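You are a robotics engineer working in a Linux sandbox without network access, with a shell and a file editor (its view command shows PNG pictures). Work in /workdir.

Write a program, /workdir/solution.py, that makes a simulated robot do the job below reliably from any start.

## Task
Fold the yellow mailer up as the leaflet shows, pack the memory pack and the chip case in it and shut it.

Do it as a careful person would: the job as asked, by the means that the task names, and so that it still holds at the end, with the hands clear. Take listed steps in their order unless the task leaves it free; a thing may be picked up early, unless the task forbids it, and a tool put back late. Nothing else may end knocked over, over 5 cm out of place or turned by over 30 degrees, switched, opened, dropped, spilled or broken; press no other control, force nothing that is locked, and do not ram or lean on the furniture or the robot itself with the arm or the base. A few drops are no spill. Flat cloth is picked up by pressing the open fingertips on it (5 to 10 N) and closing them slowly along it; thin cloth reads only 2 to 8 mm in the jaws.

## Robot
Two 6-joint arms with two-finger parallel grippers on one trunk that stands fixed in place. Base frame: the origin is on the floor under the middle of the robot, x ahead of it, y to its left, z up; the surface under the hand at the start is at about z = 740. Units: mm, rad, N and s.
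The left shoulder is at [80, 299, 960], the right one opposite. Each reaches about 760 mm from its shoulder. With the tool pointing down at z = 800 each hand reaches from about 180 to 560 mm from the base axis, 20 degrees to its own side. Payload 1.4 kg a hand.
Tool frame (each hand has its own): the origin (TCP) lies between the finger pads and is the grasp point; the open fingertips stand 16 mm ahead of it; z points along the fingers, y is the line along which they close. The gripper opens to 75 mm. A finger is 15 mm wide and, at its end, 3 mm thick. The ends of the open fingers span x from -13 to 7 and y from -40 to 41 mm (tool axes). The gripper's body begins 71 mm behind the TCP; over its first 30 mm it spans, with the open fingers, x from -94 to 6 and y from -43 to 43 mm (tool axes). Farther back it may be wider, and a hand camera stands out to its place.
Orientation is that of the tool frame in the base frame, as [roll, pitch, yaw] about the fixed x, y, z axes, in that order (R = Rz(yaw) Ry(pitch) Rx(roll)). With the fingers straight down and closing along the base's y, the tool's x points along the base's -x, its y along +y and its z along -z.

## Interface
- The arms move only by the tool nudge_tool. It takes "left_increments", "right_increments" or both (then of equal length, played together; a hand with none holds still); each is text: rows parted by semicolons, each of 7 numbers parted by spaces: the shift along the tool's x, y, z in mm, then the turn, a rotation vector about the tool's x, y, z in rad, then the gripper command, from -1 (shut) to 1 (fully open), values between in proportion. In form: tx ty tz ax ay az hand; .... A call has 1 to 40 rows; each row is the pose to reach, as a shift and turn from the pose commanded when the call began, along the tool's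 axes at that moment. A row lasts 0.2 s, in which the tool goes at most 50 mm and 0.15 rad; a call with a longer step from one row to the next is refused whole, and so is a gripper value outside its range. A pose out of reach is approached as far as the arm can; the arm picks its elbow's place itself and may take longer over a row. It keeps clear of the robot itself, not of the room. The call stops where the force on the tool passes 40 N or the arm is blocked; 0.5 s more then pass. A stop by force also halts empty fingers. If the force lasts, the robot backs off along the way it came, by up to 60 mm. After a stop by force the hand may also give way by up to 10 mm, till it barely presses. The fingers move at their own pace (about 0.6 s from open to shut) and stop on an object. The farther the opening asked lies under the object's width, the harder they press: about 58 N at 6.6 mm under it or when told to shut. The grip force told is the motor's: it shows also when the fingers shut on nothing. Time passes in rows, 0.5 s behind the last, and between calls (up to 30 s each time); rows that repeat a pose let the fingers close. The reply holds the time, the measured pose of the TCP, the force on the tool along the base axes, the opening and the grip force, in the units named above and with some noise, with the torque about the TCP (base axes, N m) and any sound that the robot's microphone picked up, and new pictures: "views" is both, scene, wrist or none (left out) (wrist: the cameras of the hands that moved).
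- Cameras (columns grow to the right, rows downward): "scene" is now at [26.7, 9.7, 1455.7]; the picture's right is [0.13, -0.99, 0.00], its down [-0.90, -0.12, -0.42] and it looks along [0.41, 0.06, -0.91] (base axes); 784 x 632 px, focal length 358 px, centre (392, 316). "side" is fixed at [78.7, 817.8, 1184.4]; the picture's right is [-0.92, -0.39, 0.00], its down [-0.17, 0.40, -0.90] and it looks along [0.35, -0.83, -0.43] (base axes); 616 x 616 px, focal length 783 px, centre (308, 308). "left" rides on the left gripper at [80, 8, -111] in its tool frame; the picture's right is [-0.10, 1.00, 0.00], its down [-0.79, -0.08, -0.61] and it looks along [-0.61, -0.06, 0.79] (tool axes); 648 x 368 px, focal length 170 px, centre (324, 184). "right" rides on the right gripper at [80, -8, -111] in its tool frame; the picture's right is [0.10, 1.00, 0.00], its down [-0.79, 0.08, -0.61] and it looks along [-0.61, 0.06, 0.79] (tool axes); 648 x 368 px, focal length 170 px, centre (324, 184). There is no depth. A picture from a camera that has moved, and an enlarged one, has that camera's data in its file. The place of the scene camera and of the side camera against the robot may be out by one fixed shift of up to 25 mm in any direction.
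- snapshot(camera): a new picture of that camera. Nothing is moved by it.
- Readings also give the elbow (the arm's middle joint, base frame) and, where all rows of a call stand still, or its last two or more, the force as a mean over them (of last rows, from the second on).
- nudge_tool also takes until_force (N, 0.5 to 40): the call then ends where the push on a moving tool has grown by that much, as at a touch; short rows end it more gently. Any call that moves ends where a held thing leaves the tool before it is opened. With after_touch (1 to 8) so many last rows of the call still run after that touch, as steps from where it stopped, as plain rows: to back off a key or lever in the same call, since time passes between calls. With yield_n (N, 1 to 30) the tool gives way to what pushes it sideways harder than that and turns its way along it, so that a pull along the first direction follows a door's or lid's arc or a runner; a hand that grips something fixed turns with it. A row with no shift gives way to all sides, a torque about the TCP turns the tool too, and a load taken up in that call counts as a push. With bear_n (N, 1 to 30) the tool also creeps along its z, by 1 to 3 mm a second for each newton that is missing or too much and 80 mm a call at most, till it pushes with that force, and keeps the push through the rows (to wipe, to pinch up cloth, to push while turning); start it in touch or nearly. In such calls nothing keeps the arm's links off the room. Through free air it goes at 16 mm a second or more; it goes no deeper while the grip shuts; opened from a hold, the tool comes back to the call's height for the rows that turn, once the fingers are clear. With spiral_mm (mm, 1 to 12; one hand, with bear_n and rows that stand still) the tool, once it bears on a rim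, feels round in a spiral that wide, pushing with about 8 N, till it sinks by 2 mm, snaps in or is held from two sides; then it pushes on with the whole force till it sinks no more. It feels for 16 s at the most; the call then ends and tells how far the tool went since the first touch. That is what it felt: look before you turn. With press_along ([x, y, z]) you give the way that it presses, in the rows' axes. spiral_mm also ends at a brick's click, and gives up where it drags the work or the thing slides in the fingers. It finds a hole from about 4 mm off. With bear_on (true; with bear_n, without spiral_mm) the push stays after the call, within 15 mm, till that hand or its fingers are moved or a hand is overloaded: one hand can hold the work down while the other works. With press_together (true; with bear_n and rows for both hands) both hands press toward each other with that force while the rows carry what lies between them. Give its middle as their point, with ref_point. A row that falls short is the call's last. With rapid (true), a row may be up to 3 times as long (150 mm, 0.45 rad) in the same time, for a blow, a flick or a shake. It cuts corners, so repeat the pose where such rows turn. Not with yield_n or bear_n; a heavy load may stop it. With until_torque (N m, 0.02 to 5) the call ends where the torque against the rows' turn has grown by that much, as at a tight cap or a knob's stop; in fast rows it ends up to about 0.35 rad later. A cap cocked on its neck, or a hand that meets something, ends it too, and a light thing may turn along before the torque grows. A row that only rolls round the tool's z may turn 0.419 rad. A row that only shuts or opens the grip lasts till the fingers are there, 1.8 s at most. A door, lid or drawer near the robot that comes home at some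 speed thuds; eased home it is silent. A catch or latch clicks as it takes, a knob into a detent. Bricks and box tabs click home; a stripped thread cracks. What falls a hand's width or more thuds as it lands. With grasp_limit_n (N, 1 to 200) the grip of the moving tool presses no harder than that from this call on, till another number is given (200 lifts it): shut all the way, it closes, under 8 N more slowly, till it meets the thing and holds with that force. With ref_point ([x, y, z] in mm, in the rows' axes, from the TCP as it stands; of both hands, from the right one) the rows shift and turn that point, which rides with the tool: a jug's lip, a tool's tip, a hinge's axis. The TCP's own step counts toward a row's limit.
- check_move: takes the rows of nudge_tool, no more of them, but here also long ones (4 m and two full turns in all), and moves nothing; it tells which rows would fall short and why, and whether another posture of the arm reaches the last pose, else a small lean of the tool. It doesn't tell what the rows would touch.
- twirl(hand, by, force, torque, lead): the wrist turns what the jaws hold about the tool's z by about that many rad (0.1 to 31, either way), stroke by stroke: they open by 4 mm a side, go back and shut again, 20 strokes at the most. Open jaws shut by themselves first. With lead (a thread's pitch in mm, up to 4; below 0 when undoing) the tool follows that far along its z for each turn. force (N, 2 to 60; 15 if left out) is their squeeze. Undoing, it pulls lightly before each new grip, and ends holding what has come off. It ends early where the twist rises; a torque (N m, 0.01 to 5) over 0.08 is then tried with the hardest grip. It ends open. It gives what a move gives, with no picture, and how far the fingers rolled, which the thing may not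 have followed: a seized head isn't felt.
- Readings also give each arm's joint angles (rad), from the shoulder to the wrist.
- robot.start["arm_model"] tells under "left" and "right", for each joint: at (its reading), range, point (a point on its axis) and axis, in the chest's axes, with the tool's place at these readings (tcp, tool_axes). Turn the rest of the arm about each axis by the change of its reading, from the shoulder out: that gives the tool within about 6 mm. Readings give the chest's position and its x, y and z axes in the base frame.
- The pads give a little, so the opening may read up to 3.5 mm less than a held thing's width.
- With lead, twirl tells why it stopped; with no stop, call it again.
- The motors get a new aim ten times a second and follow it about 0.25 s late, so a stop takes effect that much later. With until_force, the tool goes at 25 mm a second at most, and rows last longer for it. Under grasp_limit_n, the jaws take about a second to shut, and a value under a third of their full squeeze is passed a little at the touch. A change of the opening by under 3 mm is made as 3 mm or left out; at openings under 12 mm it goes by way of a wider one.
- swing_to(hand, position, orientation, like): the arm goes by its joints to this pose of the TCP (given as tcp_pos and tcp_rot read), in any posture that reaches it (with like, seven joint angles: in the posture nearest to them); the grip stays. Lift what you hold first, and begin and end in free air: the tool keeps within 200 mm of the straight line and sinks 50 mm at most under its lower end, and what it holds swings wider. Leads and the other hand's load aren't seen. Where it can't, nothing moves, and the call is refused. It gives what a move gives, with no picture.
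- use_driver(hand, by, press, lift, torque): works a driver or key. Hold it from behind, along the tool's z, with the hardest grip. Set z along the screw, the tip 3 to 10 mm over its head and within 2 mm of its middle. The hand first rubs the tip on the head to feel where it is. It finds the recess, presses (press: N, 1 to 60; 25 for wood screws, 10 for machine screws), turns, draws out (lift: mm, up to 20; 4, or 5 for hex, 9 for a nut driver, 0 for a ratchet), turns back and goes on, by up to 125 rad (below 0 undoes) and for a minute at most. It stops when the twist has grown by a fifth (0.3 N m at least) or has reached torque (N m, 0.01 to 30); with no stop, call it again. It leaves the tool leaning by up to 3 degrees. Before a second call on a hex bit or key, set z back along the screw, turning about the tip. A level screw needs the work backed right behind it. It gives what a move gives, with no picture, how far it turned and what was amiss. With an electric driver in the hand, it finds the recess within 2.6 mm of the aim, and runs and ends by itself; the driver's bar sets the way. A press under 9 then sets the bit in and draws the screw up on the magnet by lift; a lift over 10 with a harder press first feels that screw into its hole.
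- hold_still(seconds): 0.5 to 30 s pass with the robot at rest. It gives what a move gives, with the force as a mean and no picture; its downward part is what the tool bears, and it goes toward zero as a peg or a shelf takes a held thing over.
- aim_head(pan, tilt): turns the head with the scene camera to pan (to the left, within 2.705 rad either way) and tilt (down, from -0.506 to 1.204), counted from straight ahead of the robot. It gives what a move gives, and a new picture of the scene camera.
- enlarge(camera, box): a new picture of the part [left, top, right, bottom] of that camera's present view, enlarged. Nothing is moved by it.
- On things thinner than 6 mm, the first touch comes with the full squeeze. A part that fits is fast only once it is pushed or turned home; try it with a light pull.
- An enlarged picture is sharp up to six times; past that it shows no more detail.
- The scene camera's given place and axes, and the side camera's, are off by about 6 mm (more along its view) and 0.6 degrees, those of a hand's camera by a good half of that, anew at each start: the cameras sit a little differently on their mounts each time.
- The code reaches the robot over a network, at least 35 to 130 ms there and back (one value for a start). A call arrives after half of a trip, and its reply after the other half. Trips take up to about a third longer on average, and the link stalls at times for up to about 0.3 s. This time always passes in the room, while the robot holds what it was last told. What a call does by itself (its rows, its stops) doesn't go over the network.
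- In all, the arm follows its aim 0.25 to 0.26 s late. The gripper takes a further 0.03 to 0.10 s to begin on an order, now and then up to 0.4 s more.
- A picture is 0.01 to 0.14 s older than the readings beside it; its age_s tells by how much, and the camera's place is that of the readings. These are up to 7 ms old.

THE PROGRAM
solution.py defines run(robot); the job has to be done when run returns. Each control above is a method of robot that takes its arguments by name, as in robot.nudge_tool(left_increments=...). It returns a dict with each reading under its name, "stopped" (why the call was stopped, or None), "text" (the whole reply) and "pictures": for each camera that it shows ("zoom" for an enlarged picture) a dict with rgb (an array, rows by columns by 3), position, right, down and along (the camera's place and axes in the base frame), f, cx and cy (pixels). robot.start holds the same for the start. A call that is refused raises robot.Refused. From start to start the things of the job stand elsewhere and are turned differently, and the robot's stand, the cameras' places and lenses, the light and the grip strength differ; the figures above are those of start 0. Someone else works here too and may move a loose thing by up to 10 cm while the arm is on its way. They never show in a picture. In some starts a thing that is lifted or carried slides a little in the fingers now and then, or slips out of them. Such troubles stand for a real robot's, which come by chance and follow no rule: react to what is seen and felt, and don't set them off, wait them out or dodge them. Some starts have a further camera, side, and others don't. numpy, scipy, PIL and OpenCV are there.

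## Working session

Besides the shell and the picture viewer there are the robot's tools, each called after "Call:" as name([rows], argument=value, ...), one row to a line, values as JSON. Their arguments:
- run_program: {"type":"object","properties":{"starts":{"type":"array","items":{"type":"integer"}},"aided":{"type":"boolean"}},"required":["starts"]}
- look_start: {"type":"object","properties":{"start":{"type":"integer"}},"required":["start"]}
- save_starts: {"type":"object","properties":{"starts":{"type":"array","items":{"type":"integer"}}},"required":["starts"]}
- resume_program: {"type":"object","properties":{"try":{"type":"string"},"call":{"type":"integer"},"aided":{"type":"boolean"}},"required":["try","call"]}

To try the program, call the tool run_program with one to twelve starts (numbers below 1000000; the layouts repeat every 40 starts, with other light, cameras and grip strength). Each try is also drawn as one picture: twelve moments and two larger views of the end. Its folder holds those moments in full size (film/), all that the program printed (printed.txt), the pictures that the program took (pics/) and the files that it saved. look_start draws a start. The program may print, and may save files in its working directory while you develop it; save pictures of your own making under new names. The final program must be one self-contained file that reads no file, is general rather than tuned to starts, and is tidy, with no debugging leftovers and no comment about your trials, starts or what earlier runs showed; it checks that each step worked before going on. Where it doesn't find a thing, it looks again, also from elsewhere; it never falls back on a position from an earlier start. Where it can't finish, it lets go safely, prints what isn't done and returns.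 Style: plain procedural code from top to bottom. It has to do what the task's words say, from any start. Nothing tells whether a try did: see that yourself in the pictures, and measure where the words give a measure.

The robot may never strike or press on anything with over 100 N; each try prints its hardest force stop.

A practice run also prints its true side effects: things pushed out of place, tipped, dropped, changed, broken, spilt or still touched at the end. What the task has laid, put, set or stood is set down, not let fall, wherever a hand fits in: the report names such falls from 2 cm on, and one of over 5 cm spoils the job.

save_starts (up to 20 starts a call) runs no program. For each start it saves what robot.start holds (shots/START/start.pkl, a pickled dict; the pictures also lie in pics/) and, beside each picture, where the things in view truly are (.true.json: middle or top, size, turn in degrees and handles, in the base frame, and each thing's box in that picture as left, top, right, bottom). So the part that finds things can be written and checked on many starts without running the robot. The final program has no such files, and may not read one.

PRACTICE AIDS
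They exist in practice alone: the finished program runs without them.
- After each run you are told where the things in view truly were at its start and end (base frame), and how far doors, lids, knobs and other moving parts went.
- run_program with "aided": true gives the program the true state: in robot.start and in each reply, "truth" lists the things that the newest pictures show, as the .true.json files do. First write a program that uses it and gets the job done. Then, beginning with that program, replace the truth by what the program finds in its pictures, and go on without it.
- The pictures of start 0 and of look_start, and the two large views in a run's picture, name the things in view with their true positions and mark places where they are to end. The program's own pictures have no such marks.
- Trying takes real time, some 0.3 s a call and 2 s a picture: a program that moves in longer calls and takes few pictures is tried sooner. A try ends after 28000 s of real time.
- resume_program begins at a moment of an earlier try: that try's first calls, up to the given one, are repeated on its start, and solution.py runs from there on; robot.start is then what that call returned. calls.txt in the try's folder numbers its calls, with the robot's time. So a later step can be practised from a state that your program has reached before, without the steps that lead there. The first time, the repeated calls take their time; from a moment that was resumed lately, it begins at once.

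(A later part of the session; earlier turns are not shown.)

Call:
run_program(starts=[9,16,18,19,21,26,29,35], aided=true)

```text
start 9: the program ran to its end; ended at 1099 s after 493 calls; force stops 0; side effects: none; picture: runs/101_start9/film.png
truly, at the start (base frame, mm): yellow mailer middle [370.0, 122.0, 741.0], turned -20.0 degrees; memory pack middle [339.0, 468.0, 748.0], turned 114.0 degrees; yellow mailer inside top [371.0, 126.0, 743.0], turned -20.0 degrees; chip case middle [363.0, -183.0, 748.0], turned 24.0 degrees; yellow mailer left front ear middle [240.0, 84.0, 741.0], turned to -0.0 degrees (shut 90.0, open 0.0); yellow mailer front wall middle [343.0, 46.0, 741.0], turned to 0.0 degrees (shut 90.0, open 0.0); yellow mailer left outer wall middle [257.0, 163.0, 741.0], turned to -0.0 degrees (shut 90.0, open 0.0); yellow mailer left wall top middle [226.0, 174.0, 741.0], turned to -0.0 degrees (shut 90.0, open 0.0); yellow mailer left back ear middle [293.0, 234.0, 741.0], turned to 0.0 degrees (shut 90.0, open 0.0); yellow mailer right front ear middle [447.0, 10.0, 741.0], turned to -0.0 degrees (shut 90.0, open 0.0); yellow mailer left lid wing middle [329.0, 307.0, 741.0], turned to 0.0 degrees (shut 90.0, open 0.0); yellow mailer left inner wall middle [196.0, 184.0, 741.0], turned to -0.0 degrees (shut 90.0, open 0.0); yellow mailer back wall middle [397.0, 198.0, 741.0], turned to -0.0 degrees (shut 90.0, open 0.0); yellow mailer lid middle [424.0, 273.0, 741.0], turned to -0.0 degrees (shut 90.0, open 0.0); yellow mailer right outer wall middle [484.0, 82.0, 741.0], turned to -0.0 degrees (shut 90.0, open 0.0); yellow mailer tuck flap middle [450.0, 344.0, 741.0], turned to -0.0 degrees (shut 90.0, open 0.0)
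truly, at the end (base frame, mm): yellow mailer middle [377.0, 14.0, 741.0], turned -89.0 degrees; memory pack middle [382.0, 16.0, 751.0], turned -90.0 degrees; yellow mailer inside top [381.0, 14.0, 743.0], turned -89.0 degrees; chip case middle [383.0, 13.0, 767.0], turned -1.0 degrees; yellow mailer left wall top middle [376.0, 102.0, 800.0], turned to 93.7 degrees (shut 90.0, open 0.0); yellow mailer left lid wing middle [404.0, 95.0, 850.0], turned to 88.7 degrees (shut 90.0, open 0.0); yellow mailer left front ear middle [347.0, 102.0, 770.0], turned to 89.4 degrees (shut 90.0, open 0.0); yellow mailer right wall top middle [377.0, -73.0, 800.0], turned to 93.9 degrees (shut 90.0, open 0.0); yellow mailer left outer wall middle [376.0, 105.0, 771.0], turned to 89.5 degrees (shut 90.0, open 0.0); yellow mailer right front ear middle [348.0, -74.0, 770.0], turned to 89.4 degrees (shut 90.0, open 0.0); yellow mailer right lid wing middle [406.0, -64.0, 850.0], turned to 92.4 degrees (shut 90.0, open 0.0); yellow mailer left inner wall middle [376.0, 98.0, 771.0], turned to 85.6 degrees (shut 90.0, open 0.0); yellow mailer right outer wall middle [378.0, -77.0, 771.0], turned to 89.5 degrees (shut 90.0, open 0.0); yellow mailer right inner wall middle [377.0, -70.0, 771.0], turned to 85.4 degrees (shut 90.0, open 0.0); yellow mailer left back ear middle [405.0, 102.0, 770.0], turned to 89.4 degrees (shut 90.0, open 0.0); yellow mailer right back ear middle [406.0, -73.0, 770.0], turned to 89.4 degrees (shut 90.0, open 0.0)
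truly, parts that move: yellow mailer left front ear turns from 90 (shut) to 0 (open) degrees: -0 at the start, -16.7 to 160.6 on the way, 89.4 at the end; yellow mailer front wall turns from 90 (shut) to 0 (open) degrees: 0 at the start, -8.3 to 144.3 on the way, 89.7 at the end; yellow mailer left outer wall turns from 90 (shut) to 0 (open) degrees: -0 at the start, -0.3 to 90.5 on the way, 89.5 at the end; yellow mailer left wall top turns from 90 (shut) to 0 (open) degrees: -0 at the start, -0 to 94.9 on the way, 93.7 at the end; yellow mailer left back ear turns from 90 (shut) to 0 (open) degrees: 0 at the start, -38.3 to 162.3 on the way, 89.4 at the end; yellow mailer right front ear turns from 90 (shut) to 0 (open) degrees: -0 at the start, -16.7 to 155.1 on the way, 89.4 at the end; yellow mailer left lid wing turns from 90 (shut) to 0 (open) degrees: 0 at the start, 0 to 153.1 on the way, 88.7 at the end; yellow mailer left inner wall turns from 90 (shut) to 0 (open) degrees: -0 at the start, -0 to 111 on the way, 85.6 at the end
Not done: could not fold the tuck flap, nor what comes after it: it did not work in 3 tries.
calls 493 clock 1099.4 clicks 2

start 16: the program ran to its end; ended at 1054 s after 482 calls; force stops 0; side effects: none; picture: runs/101_start16/film.png
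truly, at the start (base frame, mm): yellow mailer middle [468.0, 71.0, 741.0], turned -113.0 degrees; memory pack middle [440.0, 361.0, 748.0], turned 160.0 degrees; yellow mailer inside top [472.0, 70.0, 743.0], turned -113.0 degrees; chip case middle [532.0, -294.0, 748.0], turned 12.0 degrees; yellow mailer right inner wall middle [395.0, -99.0, 741.0], turned to -0.0 degrees (shut 90.0, open 0.0); yellow mailer right wall top middle [407.0, -70.0, 741.0], turned to -0.0 degrees (shut 90.0, open 0.0); yellow mailer right front ear middle [351.0, 2.0, 741.0], turned to -0.0 degrees (shut 90.0, open 0.0); yellow mailer right outer wall middle [420.0, -39.0, 741.0], turned to -0.0 degrees (shut 90.0, open 0.0); yellow mailer front wall middle [394.0, 103.0, 741.0], turned to 0.0 degrees (shut 90.0, open 0.0); yellow mailer left front ear middle [438.0, 204.0, 741.0], turned to -0.0 degrees (shut 90.0, open 0.0); yellow mailer right back ear middle [498.0, -61.0, 741.0], turned to 0.0 degrees (shut 90.0, open 0.0); yellow mailer left outer wall middle [515.0, 182.0, 741.0], turned to -0.0 degrees (shut 90.0, open 0.0); yellow mailer left wall top middle [528.0, 212.0, 741.0], turned to -0.0 degrees (shut 90.0, open 0.0); yellow mailer right lid wing middle [576.0, -85.0, 741.0], turned to 0.0 degrees (shut 90.0, open 0.0); yellow mailer left inner wall middle [541.0, 242.0, 741.0], turned to -0.0 degrees (shut 90.0, open 0.0); yellow mailer back wall middle [543.0, 39.0, 741.0], turned to -0.0 degrees (shut 90.0, open 0.0)
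truly, at the end (base frame, mm): yellow mailer middle [388.0, 1.0, 741.0], turned -89.0 degrees; memory pack middle [396.0, 1.0, 751.0], turned 90.0 degrees; yellow mailer inside top [392.0, 1.0, 743.0], turned -89.0 degrees; chip case middle [393.0, 0.0, 767.0], turned 2.0 degrees; yellow mailer right wall top middle [389.0, -87.0, 800.0], turned to 93.5 degrees (shut 90.0, open 0.0); yellow mailer right front ear middle [359.0, -87.0, 770.0], turned to 89.4 degrees (shut 90.0, open 0.0); yellow mailer left wall top middle [387.0, 89.0, 800.0], turned to 92.0 degrees (shut 90.0, open 0.0); yellow mailer right outer wall middle [389.0, -90.0, 771.0], turned to 89.5 degrees (shut 90.0, open 0.0); yellow mailer left front ear middle [357.0, 88.0, 770.0], turned to 89.4 degrees (shut 90.0, open 0.0); yellow mailer right inner wall middle [389.0, -83.0, 771.0], turned to 85.8 degrees (shut 90.0, open 0.0); yellow mailer right lid wing middle [389.0, -79.0, 778.0], turned to 88.9 degrees (shut 90.0, open 0.0); yellow mailer left outer wall middle [387.0, 92.0, 771.0], turned to 89.5 degrees (shut 90.0, open 0.0); yellow mailer left inner wall middle [387.0, 85.0, 772.0], turned to 87.3 degrees (shut 90.0, open 0.0); yellow mailer left lid wing middle [387.0, 81.0, 778.0], turned to 89.4 degrees (shut 90.0, open 0.0); yellow mailer right back ear middle [417.0, -86.0, 769.0], turned to 89.5 degrees (shut 90.0, open 0.0); yellow mailer left back ear middle [415.0, 89.0, 769.0], turned to 89.5 degrees (shut 90.0, open 0.0)
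truly, parts that move: yellow mailer right inner wall turns from 90 (shut) to 0 (open) degrees: -0 at the start, -0 to 111 on the way, 85.8 at the end; yellow mailer right wall top turns from 90 (shut) to 0 (open) degrees: -0 at the start, -0.2 to 94.2 on the way, 93.5 at the end; yellow mailer right front ear turns from 90 (shut) to 0 (open) degrees: -0 at the start, -22.7 to 157.6 on the way, 89.4 at the end; yellow mailer right outer wall turns from 90 (shut) to 0 (open) degrees: -0 at the start, -0.1 to 90.4 on the way, 89.5 at the end; yellow mailer front wall turns from 90 (shut) to 0 (open) degrees: 0 at the start, -5 to 146.7 on the way, 89.1 at the end; yellow mailer left front ear turns from 90 (shut) to 0 (open) degrees: -0 at the start, -22.7 to 157 on the way, 89.4 at the end; yellow mailer right back ear turns from 90 (shut) to 0 (open) degrees: 0 at the start, -33.9 to 155.6 on the way, 89.5 at the end; yellow mailer left outer wall turns from 90 (shut) to 0 (open) degrees: -0 at the start, -0.1 to 90.5 on the way, 89.5 at the end
The mailer is folded, packed and shut.
calls 482 clock 1053.8 clicks 2

start 18: the program ran to its end; ended at 1055 s after 480 calls; force stops 0; side effects: none; picture: runs/101_start18/film.png
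truly, at the start (base frame, mm): yellow mailer middle [376.0, 72.0, 741.0], turned -61.0 degrees; memory pack middle [333.0, 352.0, 748.0], turned -134.0 degrees; yellow mailer inside top [379.0, 74.0, 743.0], turned -61.0 degrees; chip case middle [390.0, -273.0, 748.0], turned 21.0 degrees; yellow mailer left inner wall middle [285.0, 233.0, 741.0], turned to -0.0 degrees (shut 90.0, open 0.0); yellow mailer left wall top middle [301.0, 206.0, 741.0], turned to -0.0 degrees (shut 90.0, open 0.0); yellow mailer front wall middle [306.0, 32.0, 741.0], turned to 0.0 degrees (shut 90.0, open 0.0); yellow mailer left back ear middle [391.0, 207.0, 741.0], turned to 0.0 degrees (shut 90.0, open 0.0); yellow mailer left outer wall middle [317.0, 177.0, 741.0], turned to -0.0 degrees (shut 90.0, open 0.0); yellow mailer right front ear middle [361.0, -63.0, 741.0], turned to -0.0 degrees (shut 90.0, open 0.0); yellow mailer left lid wing middle [466.0, 239.0, 741.0], turned to 0.0 degrees (shut 90.0, open 0.0); yellow mailer left front ear middle [253.0, 129.0, 741.0], turned to -0.0 degrees (shut 90.0, open 0.0); yellow mailer right outer wall middle [435.0, -33.0, 741.0], turned to -0.0 degrees (shut 90.0, open 0.0); yellow mailer right wall top middle [451.0, -62.0, 741.0], turned to -0.0 degrees (shut 90.0, open 0.0); yellow mailer back wall middle [447.0, 112.0, 741.0], turned to -0.0 degrees (shut 90.0, open 0.0); yellow mailer right inner wall middle [467.0, -89.0, 741.0], turned to -0.0 degrees (shut 90.0, open 0.0)
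truly, at the end (base frame, mm): yellow mailer middle [377.0, -10.0, 741.0], turned -92.0 degrees; memory pack middle [386.0, -19.0, 751.0], turned 87.0 degrees; yellow mailer inside top [381.0, -10.0, 743.0], turned -92.0 degrees; chip case middle [385.0, -6.0, 767.0], turned -2.0 degrees; yellow mailer right lid wing middle [377.0, -89.0, 827.0], turned to 91.0 degrees (shut 90.0, open 0.0); yellow mailer right wall top middle [374.0, -97.0, 801.0], turned to 89.9 degrees (shut 90.0, open 0.0); yellow mailer right front ear middle [344.0, -96.0, 770.0], turned to 89.4 degrees (shut 90.0, open 0.0); yellow mailer right outer wall middle [373.0, -101.0, 771.0], turned to 89.5 degrees (shut 90.0, open 0.0); yellow mailer right inner wall middle [374.0, -94.0, 772.0], turned to 89.4 degrees (shut 90.0, open 0.0); yellow mailer left lid wing middle [383.0, 70.0, 827.0], turned to 88.3 degrees (shut 90.0, open 0.0); yellow mailer left wall top middle [381.0, 78.0, 800.0], turned to 90.5 degrees (shut 90.0, open 0.0); yellow mailer right back ear middle [402.0, -98.0, 769.0], turned to 89.5 degrees (shut 90.0, open 0.0); yellow mailer left front ear middle [352.0, 79.0, 770.0], turned to 89.4 degrees (shut 90.0, open 0.0); yellow mailer left outer wall middle [381.0, 81.0, 771.0], turned to 89.5 degrees (shut 90.0, open 0.0); yellow mailer left inner wall middle [381.0, 74.0, 772.0], turned to 88.8 degrees (shut 90.0, open 0.0); yellow mailer tuck flap middle [343.0, -8.0, 869.0], turned to 76.1 degrees (shut 90.0, open 0.0)
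truly, parts that move: yellow mailer left inner wall turns from 90 (shut) to 0 (open) degrees: -0 at the start, -0.1 to 110.7 on the way, 88.8 at the end; yellow mailer left wall top turns from 90 (shut) to 0 (open) degrees: -0 at the start, -0 to 92 on the way, 90.5 at the end; yellow mailer front wall turns from 90 (shut) to 0 (open) degrees: 0 at the start, -4.4 to 145.3 on the way, 89.4 at the end; yellow mailer left back ear turns from 90 (shut) to 0 (open) degrees: 0 at the start, -34.9 to 161.3 on the way, 89.4 at the end; yellow mailer left outer wall turns from 90 (shut) to 0 (open) degrees: -0 at the start, -0.2 to 90.5 on the way, 89.5 at the end; yellow mailer right front ear turns from 90 (shut) to 0 (open) degrees: -0 at the start, -19.2 to 156.9 on the way, 89.4 at the end; yellow mailer left lid wing turns from 90 (shut) to 0 (open) degrees: 0 at the start, 0 to 152.9 on the way, 88.3 at the end; yellow mailer left front ear turns from 90 (shut) to 0 (open) degrees: -0 at the start, -19.2 to 160.7 on the way, 89.4 at the end
Not done: could not shut the lid, nor what comes after it: it did not work in 1 tries.
calls 480 clock 1055.4 clicks 2

start 19: the program ran to its end; ended at 1125 s after 473 calls; force stops 0; side effects: none; picture: runs/101_start19/film.png
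truly, at the start (base frame, mm): yellow mailer middle [461.0, -6.0, 741.0], turned -136.0 degrees; memory pack middle [377.0, 345.0, 748.0], turned 116.0 degrees; yellow mailer inside top [464.0, -9.0, 743.0], turned -136.0 degrees; chip case middle [467.0, -308.0, 748.0], turned 4.0 degrees; yellow mailer left front ear middle [484.0, 128.0, 741.0], turned to -0.0 degrees (shut 90.0, open 0.0); yellow mailer front wall middle [404.0, 52.0, 741.0], turned to 0.0 degrees (shut 90.0, open 0.0); yellow mailer right front ear middle [327.0, -26.0, 741.0], turned to -0.0 degrees (shut 90.0, open 0.0); yellow mailer left outer wall middle [547.0, 79.0, 741.0], turned to -0.0 degrees (shut 90.0, open 0.0); yellow mailer left wall top middle [570.0, 102.0, 741.0], turned to -0.0 degrees (shut 90.0, open 0.0); yellow mailer left inner wall middle [593.0, 124.0, 741.0], turned to -0.0 degrees (shut 90.0, open 0.0); yellow mailer right outer wall middle [375.0, -90.0, 741.0], turned to -0.0 degrees (shut 90.0, open 0.0); yellow mailer left back ear middle [595.0, 14.0, 741.0], turned to 0.0 degrees (shut 90.0, open 0.0); yellow mailer right wall top middle [351.0, -113.0, 741.0], turned to -0.0 degrees (shut 90.0, open 0.0); yellow mailer back wall middle [518.0, -64.0, 741.0], turned to -0.0 degrees (shut 90.0, open 0.0); yellow mailer right inner wall middle [329.0, -136.0, 741.0], turned to -0.0 degrees (shut 90.0, open 0.0); yellow mailer right back ear middle [438.0, -140.0, 741.0], turned to 0.0 degrees (shut 90.0, open 0.0)
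truly, at the end (base frame, mm): yellow mailer middle [382.0, 5.0, 741.0], turned -90.0 degrees; memory pack middle [390.0, 1.0, 751.0], turned 88.0 degrees; yellow mailer inside top [386.0, 5.0, 743.0], turned -90.0 degrees; chip case middle [388.0, 3.0, 767.0], turned 0.0 degrees; yellow mailer left wall top middle [382.0, 93.0, 800.0], turned to 92.6 degrees (shut 90.0, open 0.0); yellow mailer left lid wing middle [411.0, 85.0, 850.0], turned to 88.3 degrees (shut 90.0, open 0.0); yellow mailer left front ear middle [353.0, 93.0, 770.0], turned to 89.4 degrees (shut 90.0, open 0.0); yellow mailer right wall top middle [382.0, -82.0, 800.0], turned to 94.1 degrees (shut 90.0, open 0.0); yellow mailer right front ear middle [352.0, -82.0, 770.0], turned to 89.4 degrees (shut 90.0, open 0.0); yellow mailer right lid wing middle [410.0, -75.0, 850.0], turned to 88.6 degrees (shut 90.0, open 0.0); yellow mailer left outer wall middle [382.0, 97.0, 771.0], turned to 89.5 degrees (shut 90.0, open 0.0); yellow mailer right outer wall middle [382.0, -86.0, 771.0], turned to 89.5 degrees (shut 90.0, open 0.0); yellow mailer left inner wall middle [382.0, 89.0, 772.0], turned to 86.6 degrees (shut 90.0, open 0.0); yellow mailer right inner wall middle [382.0, -78.0, 771.0], turned to 85.2 degrees (shut 90.0, open 0.0); yellow mailer left back ear middle [411.0, 93.0, 770.0], turned to 89.4 degrees (shut 90.0, open 0.0); yellow mailer right back ear middle [410.0, -82.0, 770.0], turned to 89.4 degrees (shut 90.0, open 0.0)
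truly, parts that move: yellow mailer left front ear turns from 90 (shut) to 0 (open) degrees: -0 at the start, -21.5 to 156 on the way, 89.4 at the end; yellow mailer front wall turns from 90 (shut) to 0 (open) degrees: 0 at the start, -3.7 to 146.2 on the way, 89.5 at the end; yellow mailer right front ear turns from 90 (shut) to 0 (open) degrees: -0 at the start, -21.5 to 157.4 on the way, 89.4 at the end; yellow mailer left outer wall turns from 90 (shut) to 0 (open) degrees: -0 at the start, -0.1 to 90.6 on the way, 89.5 at the end; yellow mailer left wall top turns from 90 (shut) to 0 (open) degrees: -0 at the start, -0.4 to 95.1 on the way, 92.6 at the end; yellow mailer left inner wall turns from 90 (shut) to 0 (open) degrees: -0 at the start, -0 to 111.3 on the way, 86.6 at the end; yellow mailer right outer wall turns from 90 (shut) to 0 (open) degrees: -0 at the start, -0.1 to 90.4 on the way, 89.5 at the end; yellow mailer left back ear turns from 90 (shut) to 0 (open) degrees: 0 at the start, -33.2 to 164.3 on the way, 89.4 at the end
Not done: could not fold the tuck flap, nor what comes after it: it did not work in 3 tries.
calls 473 clock 1124.5 clicks 2

start 21: the program ran to its end; ended at 1112 s after 496 calls; force stops 0; side effects: none; picture: runs/101_start21/film.png
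truly, at the start (base frame, mm): yellow mailer middle [374.0, 102.0, 741.0], turned -52.0 degrees; memory pack middle [344.0, 418.0, 748.0], turned -29.0 degrees; yellow mailer inside top [377.0, 104.0, 743.0], turned -52.0 degrees; chip case middle [378.0, -225.0, 748.0], turned 2.0 degrees; yellow mailer left outer wall middle [300.0, 197.0, 741.0], turned to -0.0 degrees (shut 90.0, open 0.0); yellow mailer left back ear middle [370.0, 237.0, 741.0], turned to 0.0 degrees (shut 90.0, open 0.0); yellow mailer left wall top middle [280.0, 223.0, 741.0], turned to -0.0 degrees (shut 90.0, open 0.0); yellow mailer left inner wall middle [261.0, 248.0, 741.0], turned to -0.0 degrees (shut 90.0, open 0.0); yellow mailer right front ear middle [378.0, -34.0, 741.0], turned to -0.0 degrees (shut 90.0, open 0.0); yellow mailer front wall middle [310.0, 52.0, 741.0], turned to 0.0 degrees (shut 90.0, open 0.0); yellow mailer left front ear middle [244.0, 140.0, 741.0], turned to -0.0 degrees (shut 90.0, open 0.0); yellow mailer left lid wing middle [439.0, 280.0, 741.0], turned to 0.0 degrees (shut 90.0, open 0.0); yellow mailer back wall middle [438.0, 151.0, 741.0], turned to -0.0 degrees (shut 90.0, open 0.0); yellow mailer lid middle [501.0, 200.0, 741.0], turned to -0.0 degrees (shut 90.0, open 0.0); yellow mailer right outer wall middle [448.0, 6.0, 741.0], turned to -0.0 degrees (shut 90.0, open 0.0); yellow mailer right wall top middle [468.0, -20.0, 741.0], turned to -0.0 degrees (shut 90.0, open 0.0)
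truly, at the end (base frame, mm): yellow mailer middle [382.0, 7.0, 741.0], turned -91.0 degrees; memory pack middle [393.0, 4.0, 751.0], turned -92.0 degrees; yellow mailer inside top [386.0, 7.0, 743.0], turned -91.0 degrees; chip case middle [390.0, 6.0, 767.0], turned -3.0 degrees; yellow mailer left wall top middle [383.0, 95.0, 800.0], turned to 93.2 degrees (shut 90.0, open 0.0); yellow mailer right wall top middle [381.0, -81.0, 800.0], turned to 93.2 degrees (shut 90.0, open 0.0); yellow mailer left front ear middle [354.0, 95.0, 770.0], turned to 89.5 degrees (shut 90.0, open 0.0); yellow mailer right front ear middle [352.0, -80.0, 770.0], turned to 89.4 degrees (shut 90.0, open 0.0); yellow mailer left outer wall middle [383.0, 98.0, 771.0], turned to 89.5 degrees (shut 90.0, open 0.0); yellow mailer right outer wall middle [381.0, -84.0, 771.0], turned to 89.5 degrees (shut 90.0, open 0.0); yellow mailer left inner wall middle [383.0, 91.0, 771.0], turned to 86.1 degrees (shut 90.0, open 0.0); yellow mailer left lid wing middle [384.0, 87.0, 778.0], turned to 88.9 degrees (shut 90.0, open 0.0); yellow mailer right inner wall middle [381.0, -77.0, 771.0], turned to 86.1 degrees (shut 90.0, open 0.0); yellow mailer right lid wing middle [382.0, -72.0, 778.0], turned to 91.8 degrees (shut 90.0, open 0.0); yellow mailer right back ear middle [410.0, -81.0, 769.0], turned to 89.5 degrees (shut 90.0, open 0.0); yellow mailer left back ear middle [412.0, 94.0, 769.0], turned to 89.5 degrees (shut 90.0, open 0.0)
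truly, parts that move: yellow mailer left outer wall turns from 90 (shut) to 0 (open) degrees: -0 at the start, -0.1 to 90.5 on the way, 89.5 at the end; yellow mailer left back ear turns from 90 (shut) to 0 (open) degrees: 0 at the start, -34.9 to 161.9 on the way, 89.5 at the end; yellow mailer left wall top turns from 90 (shut) to 0 (open) degrees: -0 at the start, -0 to 94.2 on the way, 93.2 at the end; yellow mailer left inner wall turns from 90 (shut) to 0 (open) degrees: -0 at the start, -0 to 109 on the way, 86.1 at the end; yellow mailer right front ear turns from 90 (shut) to 0 (open) degrees: -0 at the start, -20.7 to 153.4 on the way, 89.4 at the end; yellow mailer front wall turns from 90 (shut) to 0 (open) degrees: 0 at the start, -3.6 to 145.9 on the way, 89.1 at the end; yellow mailer left front ear turns from 90 (shut) to 0 (open) degrees: -0 at the start, -20.7 to 163.1 on the way, 89.5 at the end; yellow mailer left lid wing turns from 90 (shut) to 0 (open) degrees: 0 at the start, 0 to 152.6 on the way, 88.9 at the end
The mailer is folded, packed and shut.
calls 496 clock 1112.2 clicks 2

start 26: the program ran to its end; ended at 358 s after 173 calls; force stops 1, the hardest at 40 N; side effects: none; picture: runs/101_start26/film.png
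truly, at the start (base frame, mm): yellow mailer middle [327.0, 150.0, 741.0], turned -109.0 degrees; memory pack middle [334.0, 447.0, 748.0], turned 77.0 degrees; yellow mailer inside top [331.0, 149.0, 743.0], turned -109.0 degrees; chip case middle [373.0, -185.0, 748.0], turned -8.0 degrees; yellow mailer right inner wall middle [266.0, -25.0, 741.0], turned to -0.0 degrees (shut 90.0, open 0.0); yellow mailer right wall top middle [277.0, 5.0, 741.0], turned to -0.0 degrees (shut 90.0, open 0.0); yellow mailer right outer wall middle [288.0, 36.0, 741.0], turned to -0.0 degrees (shut 90.0, open 0.0); yellow mailer right back ear middle [366.0, 20.0, 741.0], turned to 0.0 degrees (shut 90.0, open 0.0); yellow mailer right front ear middle [216.0, 73.0, 741.0], turned to -0.0 degrees (shut 90.0, open 0.0); yellow mailer right lid wing middle [446.0, 2.0, 741.0], turned to 0.0 degrees (shut 90.0, open 0.0); yellow mailer back wall middle [404.0, 123.0, 741.0], turned to -0.0 degrees (shut 90.0, open 0.0); yellow mailer front wall middle [251.0, 177.0, 741.0], turned to 0.0 degrees (shut 90.0, open 0.0); yellow mailer lid middle [479.0, 97.0, 741.0], turned to -0.0 degrees (shut 90.0, open 0.0); yellow mailer tuck flap middle [550.0, 72.0, 741.0], turned to -0.0 degrees (shut 90.0, open 0.0); yellow mailer left back ear middle [439.0, 228.0, 741.0], turned to 0.0 degrees (shut 90.0, open 0.0); yellow mailer left outer wall middle [367.0, 264.0, 741.0], turned to -0.0 degrees (shut 90.0, open 0.0)
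truly, at the end (base frame, mm): yellow mailer middle [369.0, 0.0, 741.0], turned -89.0 degrees; memory pack middle [334.0, 447.0, 748.0], turned 77.0 degrees; yellow mailer inside top [373.0, 0.0, 743.0], turned -89.0 degrees; chip case middle [411.0, -373.0, 748.0], turned -1.0 degrees; yellow mailer right inner wall middle [372.0, -185.0, 743.0], turned to 0.2 degrees (shut 90.0, open 0.0); yellow mailer left inner wall middle [365.0, 186.0, 743.0], turned to 0.5 degrees (shut 90.0, open 0.0); yellow mailer right front ear middle [301.0, -111.0, 763.0], turned to -0.0 degrees (shut 90.0, open 0.0); yellow mailer right wall top middle [372.0, -153.0, 742.0], turned to 1.0 degrees (shut 90.0, open 0.0); yellow mailer left wall top middle [366.0, 154.0, 742.0], turned to 0.2 degrees (shut 90.0, open 0.0); yellow mailer left front ear middle [297.0, 109.0, 763.0], turned to 0.2 degrees (shut 90.0, open 0.0); yellow mailer right outer wall middle [371.0, -120.0, 742.0], turned to 0.5 degrees (shut 90.0, open 0.0); yellow mailer left outer wall middle [367.0, 121.0, 742.0], turned to 0.7 degrees (shut 90.0, open 0.0); yellow mailer left back ear middle [440.0, 112.0, 759.0], turned to 0.3 degrees (shut 90.0, open 0.0); yellow mailer right back ear middle [444.0, -108.0, 759.0], turned to 0.2 degrees (shut 90.0, open 0.0); yellow mailer left lid wing middle [504.0, 104.0, 810.0], turned to 0.5 degrees (shut 90.0, open 0.0); yellow mailer right lid wing middle [507.0, -98.0, 810.0], turned to 0.2 degrees (shut 90.0, open 0.0)
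truly, parts that move: yellow mailer right inner wall turns from 90 (shut) to 0 (open) degrees: -0 at the start, -0 to 0.9 on the way, 0.2 at the end; yellow mailer right wall top turns from 90 (shut) to 0 (open) degrees: -0 at the start, -0.8 to 1.1 on the way, 1 at the end; yellow mailer right outer wall turns from 90 (shut) to 0 (open) degrees: -0 at the start, -0.1 to 0.8 on the way, 0.5 at the end; yellow mailer right back ear turns from 90 (shut) to 0 (open) degrees: 0 at the start, 0 to 0.2 on the way, 0.2 at the end; yellow mailer right front ear turns from 90 (shut) to 0 (open) degrees: -0 at the start, -0 to 0.2 on the way, -0 at the end; yellow mailer right lid wing turns from 90 (shut) to 0 (open) degrees: 0 at the start, 0 to 0.3 on the way, 0.2 at the end; yellow mailer back wall turns from 90 (shut) to 0 (open) degrees: -0 at the start, -0.1 to 86.1 on the way, 38.6 at the end; yellow mailer front wall turns from 90 (shut) to 0 (open) degrees: 0 at the start, -4.8 to 89.7 on the way, 49 at the end
While trying to slide the mailer to the middle: the arms were stopped (stopped in row 4 (left hand): the force on the tool passed its limit at 40 N (the readings are from after the stop); the commanded pose is now the measured one).
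While trying to raise the front and the back wall: the left hand cannot reach [267. 192. 836.].
While trying to raise the front and the back wall: the left hand cannot reach [267. 192. 836.].
While trying to raise the front and the back wall: the left hand cannot reach [267. 192. 836.].
Not done: could not raise the front and the back wall, nor what comes after it: it did not work in 3 tries.
calls 173 clock 357.6 clicks 0

start 29: the program ran to its end; ended at 1096 s after 490 calls; force stops 0; side effects: none; picture: runs/101_start29/film.png
truly, at the start (base frame, mm): yellow mailer middle [355.0, 158.0, 741.0], turned -106.0 degrees; memory pack middle [277.0, 406.0, 748.0], turned 27.0 degrees; yellow mailer inside top [359.0, 156.0, 743.0], turned -106.0 degrees; chip case middle [331.0, -278.0, 748.0], turned 4.0 degrees; yellow mailer left front ear middle [310.0, 285.0, 741.0], turned to -0.0 degrees (shut 90.0, open 0.0); yellow mailer left wall top middle [398.0, 305.0, 741.0], turned to -0.0 degrees (shut 90.0, open 0.0); yellow mailer left outer wall middle [389.0, 273.0, 741.0], turned to -0.0 degrees (shut 90.0, open 0.0); yellow mailer left inner wall middle [407.0, 335.0, 741.0], turned to -0.0 degrees (shut 90.0, open 0.0); yellow mailer front wall middle [278.0, 180.0, 741.0], turned to 0.0 degrees (shut 90.0, open 0.0); yellow mailer left back ear middle [462.0, 241.0, 741.0], turned to 0.0 degrees (shut 90.0, open 0.0); yellow mailer back wall middle [433.0, 135.0, 741.0], turned to -0.0 degrees (shut 90.0, open 0.0); yellow mailer left lid wing middle [538.0, 209.0, 741.0], turned to 0.0 degrees (shut 90.0, open 0.0); yellow mailer right front ear middle [248.0, 74.0, 741.0], turned to -0.0 degrees (shut 90.0, open 0.0);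 yellow mailer lid middle [509.0, 113.0, 741.0], turned to -0.0 degrees (shut 90.0, open 0.0); yellow mailer right outer wall middle [321.0, 42.0, 741.0], turned to -0.0 degrees (shut 90.0, open 0.0); yellow mailer right back ear middle [401.0, 30.0, 741.0], turned to 0.0 degrees (shut 90.0, open 0.0)
truly, at the end (base frame, mm): yellow mailer middle [381.0, -1.0, 741.0], turned -90.0 degrees; memory pack middle [383.0, -3.0, 751.0], turned -91.0 degrees; yellow mailer inside top [385.0, -1.0, 743.0], turned -90.0 degrees; chip case middle [384.0, 0.0, 767.0], turned 0.0 degrees; yellow mailer left wall top middle [381.0, 87.0, 800.0], turned to 91.5 degrees (shut 90.0, open 0.0); yellow mailer left lid wing middle [409.0, 80.0, 850.0], turned to 85.8 degrees (shut 90.0, open 0.0); yellow mailer left front ear middle [351.0, 87.0, 770.0], turned to 89.4 degrees (shut 90.0, open 0.0); yellow mailer right wall top middle [381.0, -89.0, 800.0], turned to 93.8 degrees (shut 90.0, open 0.0); yellow mailer right lid wing middle [409.0, -81.0, 850.0], turned to 88.9 degrees (shut 90.0, open 0.0); yellow mailer right front ear middle [351.0, -89.0, 770.0], turned to 89.4 degrees (shut 90.0, open 0.0); yellow mailer left outer wall middle [381.0, 90.0, 771.0], turned to 89.5 degrees (shut 90.0, open 0.0); yellow mailer left inner wall middle [381.0, 83.0, 772.0], turned to 87.8 degrees (shut 90.0, open 0.0); yellow mailer right outer wall middle [381.0, -92.0, 771.0], turned to 89.5 degrees (shut 90.0, open 0.0); yellow mailer right inner wall middle [381.0, -85.0, 771.0], turned to 85.5 degrees (shut 90.0, open 0.0); yellow mailer left back ear middle [410.0, 87.0, 769.0], turned to 89.4 degrees (shut 90.0, open 0.0); yellow mailer right back ear middle [409.0, -89.0, 769.0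], turned to 89.4 degrees (shut 90.0, open 0.0)
truly, parts that move: yellow mailer left front ear turns from 90 (shut) to 0 (open) degrees: -0 at the start, -20.2 to 159.7 on the way, 89.4 at the end; yellow mailer left wall top turns from 90 (shut) to 0 (open) degrees: -0 at the start, -0 to 92.3 on the way, 91.5 at the end; yellow mailer left outer wall turns from 90 (shut) to 0 (open) degrees: -0 at the start, -0.1 to 90.5 on the way, 89.5 at the end; yellow mailer left inner wall turns from 90 (shut) to 0 (open) degrees: -0 at the start, -0.1 to 108.5 on the way, 87.8 at the end; yellow mailer front wall turns from 90 (shut) to 0 (open) degrees: 0 at the start, -4.4 to 145.7 on the way, 89.5 at the end; yellow mailer left back ear turns from 90 (shut) to 0 (open) degrees: 0 at the start, -35.7 to 160 on the way, 89.4 at the end; yellow mailer back wall turns from 90 (shut) to 0 (open) degrees: -0 at the start, -0.1 to 150.6 on the way, 90.3 at the end; yellow mailer left lid wing turns from 90 (shut) to 0 (open) degrees: 0 at the start, -2.7 to 148.5 on the way, 85.8 at the end
Not done: could not fold the tuck flap, nor what comes after it: it did not work in 3 tries.
calls 490 clock 1096.2 clicks 2

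start 35: the program ran to its end; ended at 1122 s after 503 calls; force stops 1, the hardest at 40 N; side effects: none; picture: runs/101_start35/film.png
truly, at the start (base frame, mm): yellow mailer middle [319.0, 119.0, 741.0], turned 2.0 degrees; memory pack middle [313.0, 421.0, 748.0], turned -164.0 degrees; yellow mailer inside top [319.0, 123.0, 743.0], turned 2.0 degrees; chip case middle [383.0, -229.0, 748.0], turned 6.0 degrees; yellow mailer left front ear middle [212.0, 37.0, 741.0], turned to -0.0 degrees (shut 90.0, open 0.0); yellow mailer front wall middle [322.0, 39.0, 741.0], turned to 0.0 degrees (shut 90.0, open 0.0); yellow mailer lid middle [315.0, 280.0, 741.0], turned to -0.0 degrees (shut 90.0, open 0.0); yellow mailer back wall middle [317.0, 200.0, 741.0], turned to -0.0 degrees (shut 90.0, open 0.0); yellow mailer tuck flap middle [313.0, 355.0, 741.0], turned to -0.0 degrees (shut 90.0, open 0.0); yellow mailer right lid wing middle [416.0, 283.0, 741.0], turned to 0.0 degrees (shut 90.0, open 0.0); yellow mailer left outer wall middle [199.0, 116.0, 741.0], turned to -0.0 degrees (shut 90.0, open 0.0); yellow mailer left lid wing middle [214.0, 277.0, 741.0], turned to 0.0 degrees (shut 90.0, open 0.0); yellow mailer left wall top middle [166.0, 115.0, 741.0], turned to -0.0 degrees (shut 90.0, open 0.0); yellow mailer right back ear middle [427.0, 202.0, 741.0], turned to 0.0 degrees (shut 90.0, open 0.0); yellow mailer left back ear middle [207.0, 196.0, 741.0], turned to 0.0 degrees (shut 90.0, open 0.0); yellow mailer left inner wall middle [134.0, 114.0, 741.0], turned to -0.0 degrees (shut 90.0, open 0.0)
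truly, at the end (base frame, mm): yellow mailer middle [383.0, 17.0, 741.0], turned -88.0 degrees; memory pack middle [390.0, 18.0, 751.0], turned 92.0 degrees; yellow mailer inside top [387.0, 17.0, 743.0], turned -88.0 degrees; chip case middle [394.0, 19.0, 767.0], turned 4.0 degrees; yellow mailer left wall top middle [380.0, 105.0, 800.0], turned to 91.9 degrees (shut 90.0, open 0.0); yellow mailer left lid wing middle [412.0, 98.0, 851.0], turned to 89.8 degrees (shut 90.0, open 0.0); yellow mailer left front ear middle [351.0, 104.0, 770.0], turned to 89.4 degrees (shut 90.0, open 0.0); yellow mailer left outer wall middle [380.0, 108.0, 771.0], turned to 89.5 degrees (shut 90.0, open 0.0); yellow mailer left inner wall middle [380.0, 101.0, 772.0], turned to 87.4 degrees (shut 90.0, open 0.0); yellow mailer right wall top middle [386.0, -71.0, 800.0], turned to 92.1 degrees (shut 90.0, open 0.0); yellow mailer right front ear middle [357.0, -72.0, 770.0], turned to 89.4 degrees (shut 90.0, open 0.0); yellow mailer right lid wing middle [417.0, -62.0, 851.0], turned to 88.1 degrees (shut 90.0, open 0.0); yellow mailer left back ear middle [409.0, 105.0, 770.0], turned to 89.4 degrees (shut 90.0, open 0.0); yellow mailer right outer wall middle [386.0, -74.0, 771.0], turned to 89.5 degrees (shut 90.0, open 0.0); yellow mailer right inner wall middle [386.0, -67.0, 772.0], turned to 87.2 degrees (shut 90.0, open 0.0); yellow mailer right back ear middle [415.0, -70.0, 770.0], turned to 89.4 degrees (shut 90.0, open 0.0)
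truly, parts that move: yellow mailer left front ear turns from 90 (shut) to 0 (open) degrees: -0 at the start, -57.9 to 168.7 on the way, 89.4 at the end; yellow mailer front wall turns from 90 (shut) to 0 (open) degrees: 0 at the start, -5 to 157.1 on the way, 89.5 at the end; yellow mailer lid turns from 90 (shut) to 0 (open) degrees: -0 at the start, -5 to 10.6 on the way, -1.3 at the end; yellow mailer back wall turns from 90 (shut) to 0 (open) degrees: -0 at the start, -0 to 151.6 on the way, 90 at the end; yellow mailer tuck flap turns from 90 (shut) to 0 (open) degrees: -0 at the start, -0.4 to 131.1 on the way, 57.6 at the end; yellow mailer right lid wing turns from 90 (shut) to 0 (open) degrees: 0 at the start, 0 to 152.1 on the way, 88.1 at the end; yellow mailer left outer wall turns from 90 (shut) to 0 (open) degrees: -0 at the start, -0.2 to 90.4 on the way, 89.5 at the end; yellow mailer left lid wing turns from 90 (shut) to 0 (open) degrees: 0 at the start, 0 to 155.1 on the way, 89.8 at the end
While trying to slide the mailer to the middle: the arms were stopped (stopped in row 12 (right hand): the force on the tool passed its limit at 40 N (the readings are from after the stop); the commanded pose is now the measured one).
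Not done: could not shut the lid, nor what comes after it: it did not work in 1 tries.
calls 503 clock 1122.3 clicks 2
```

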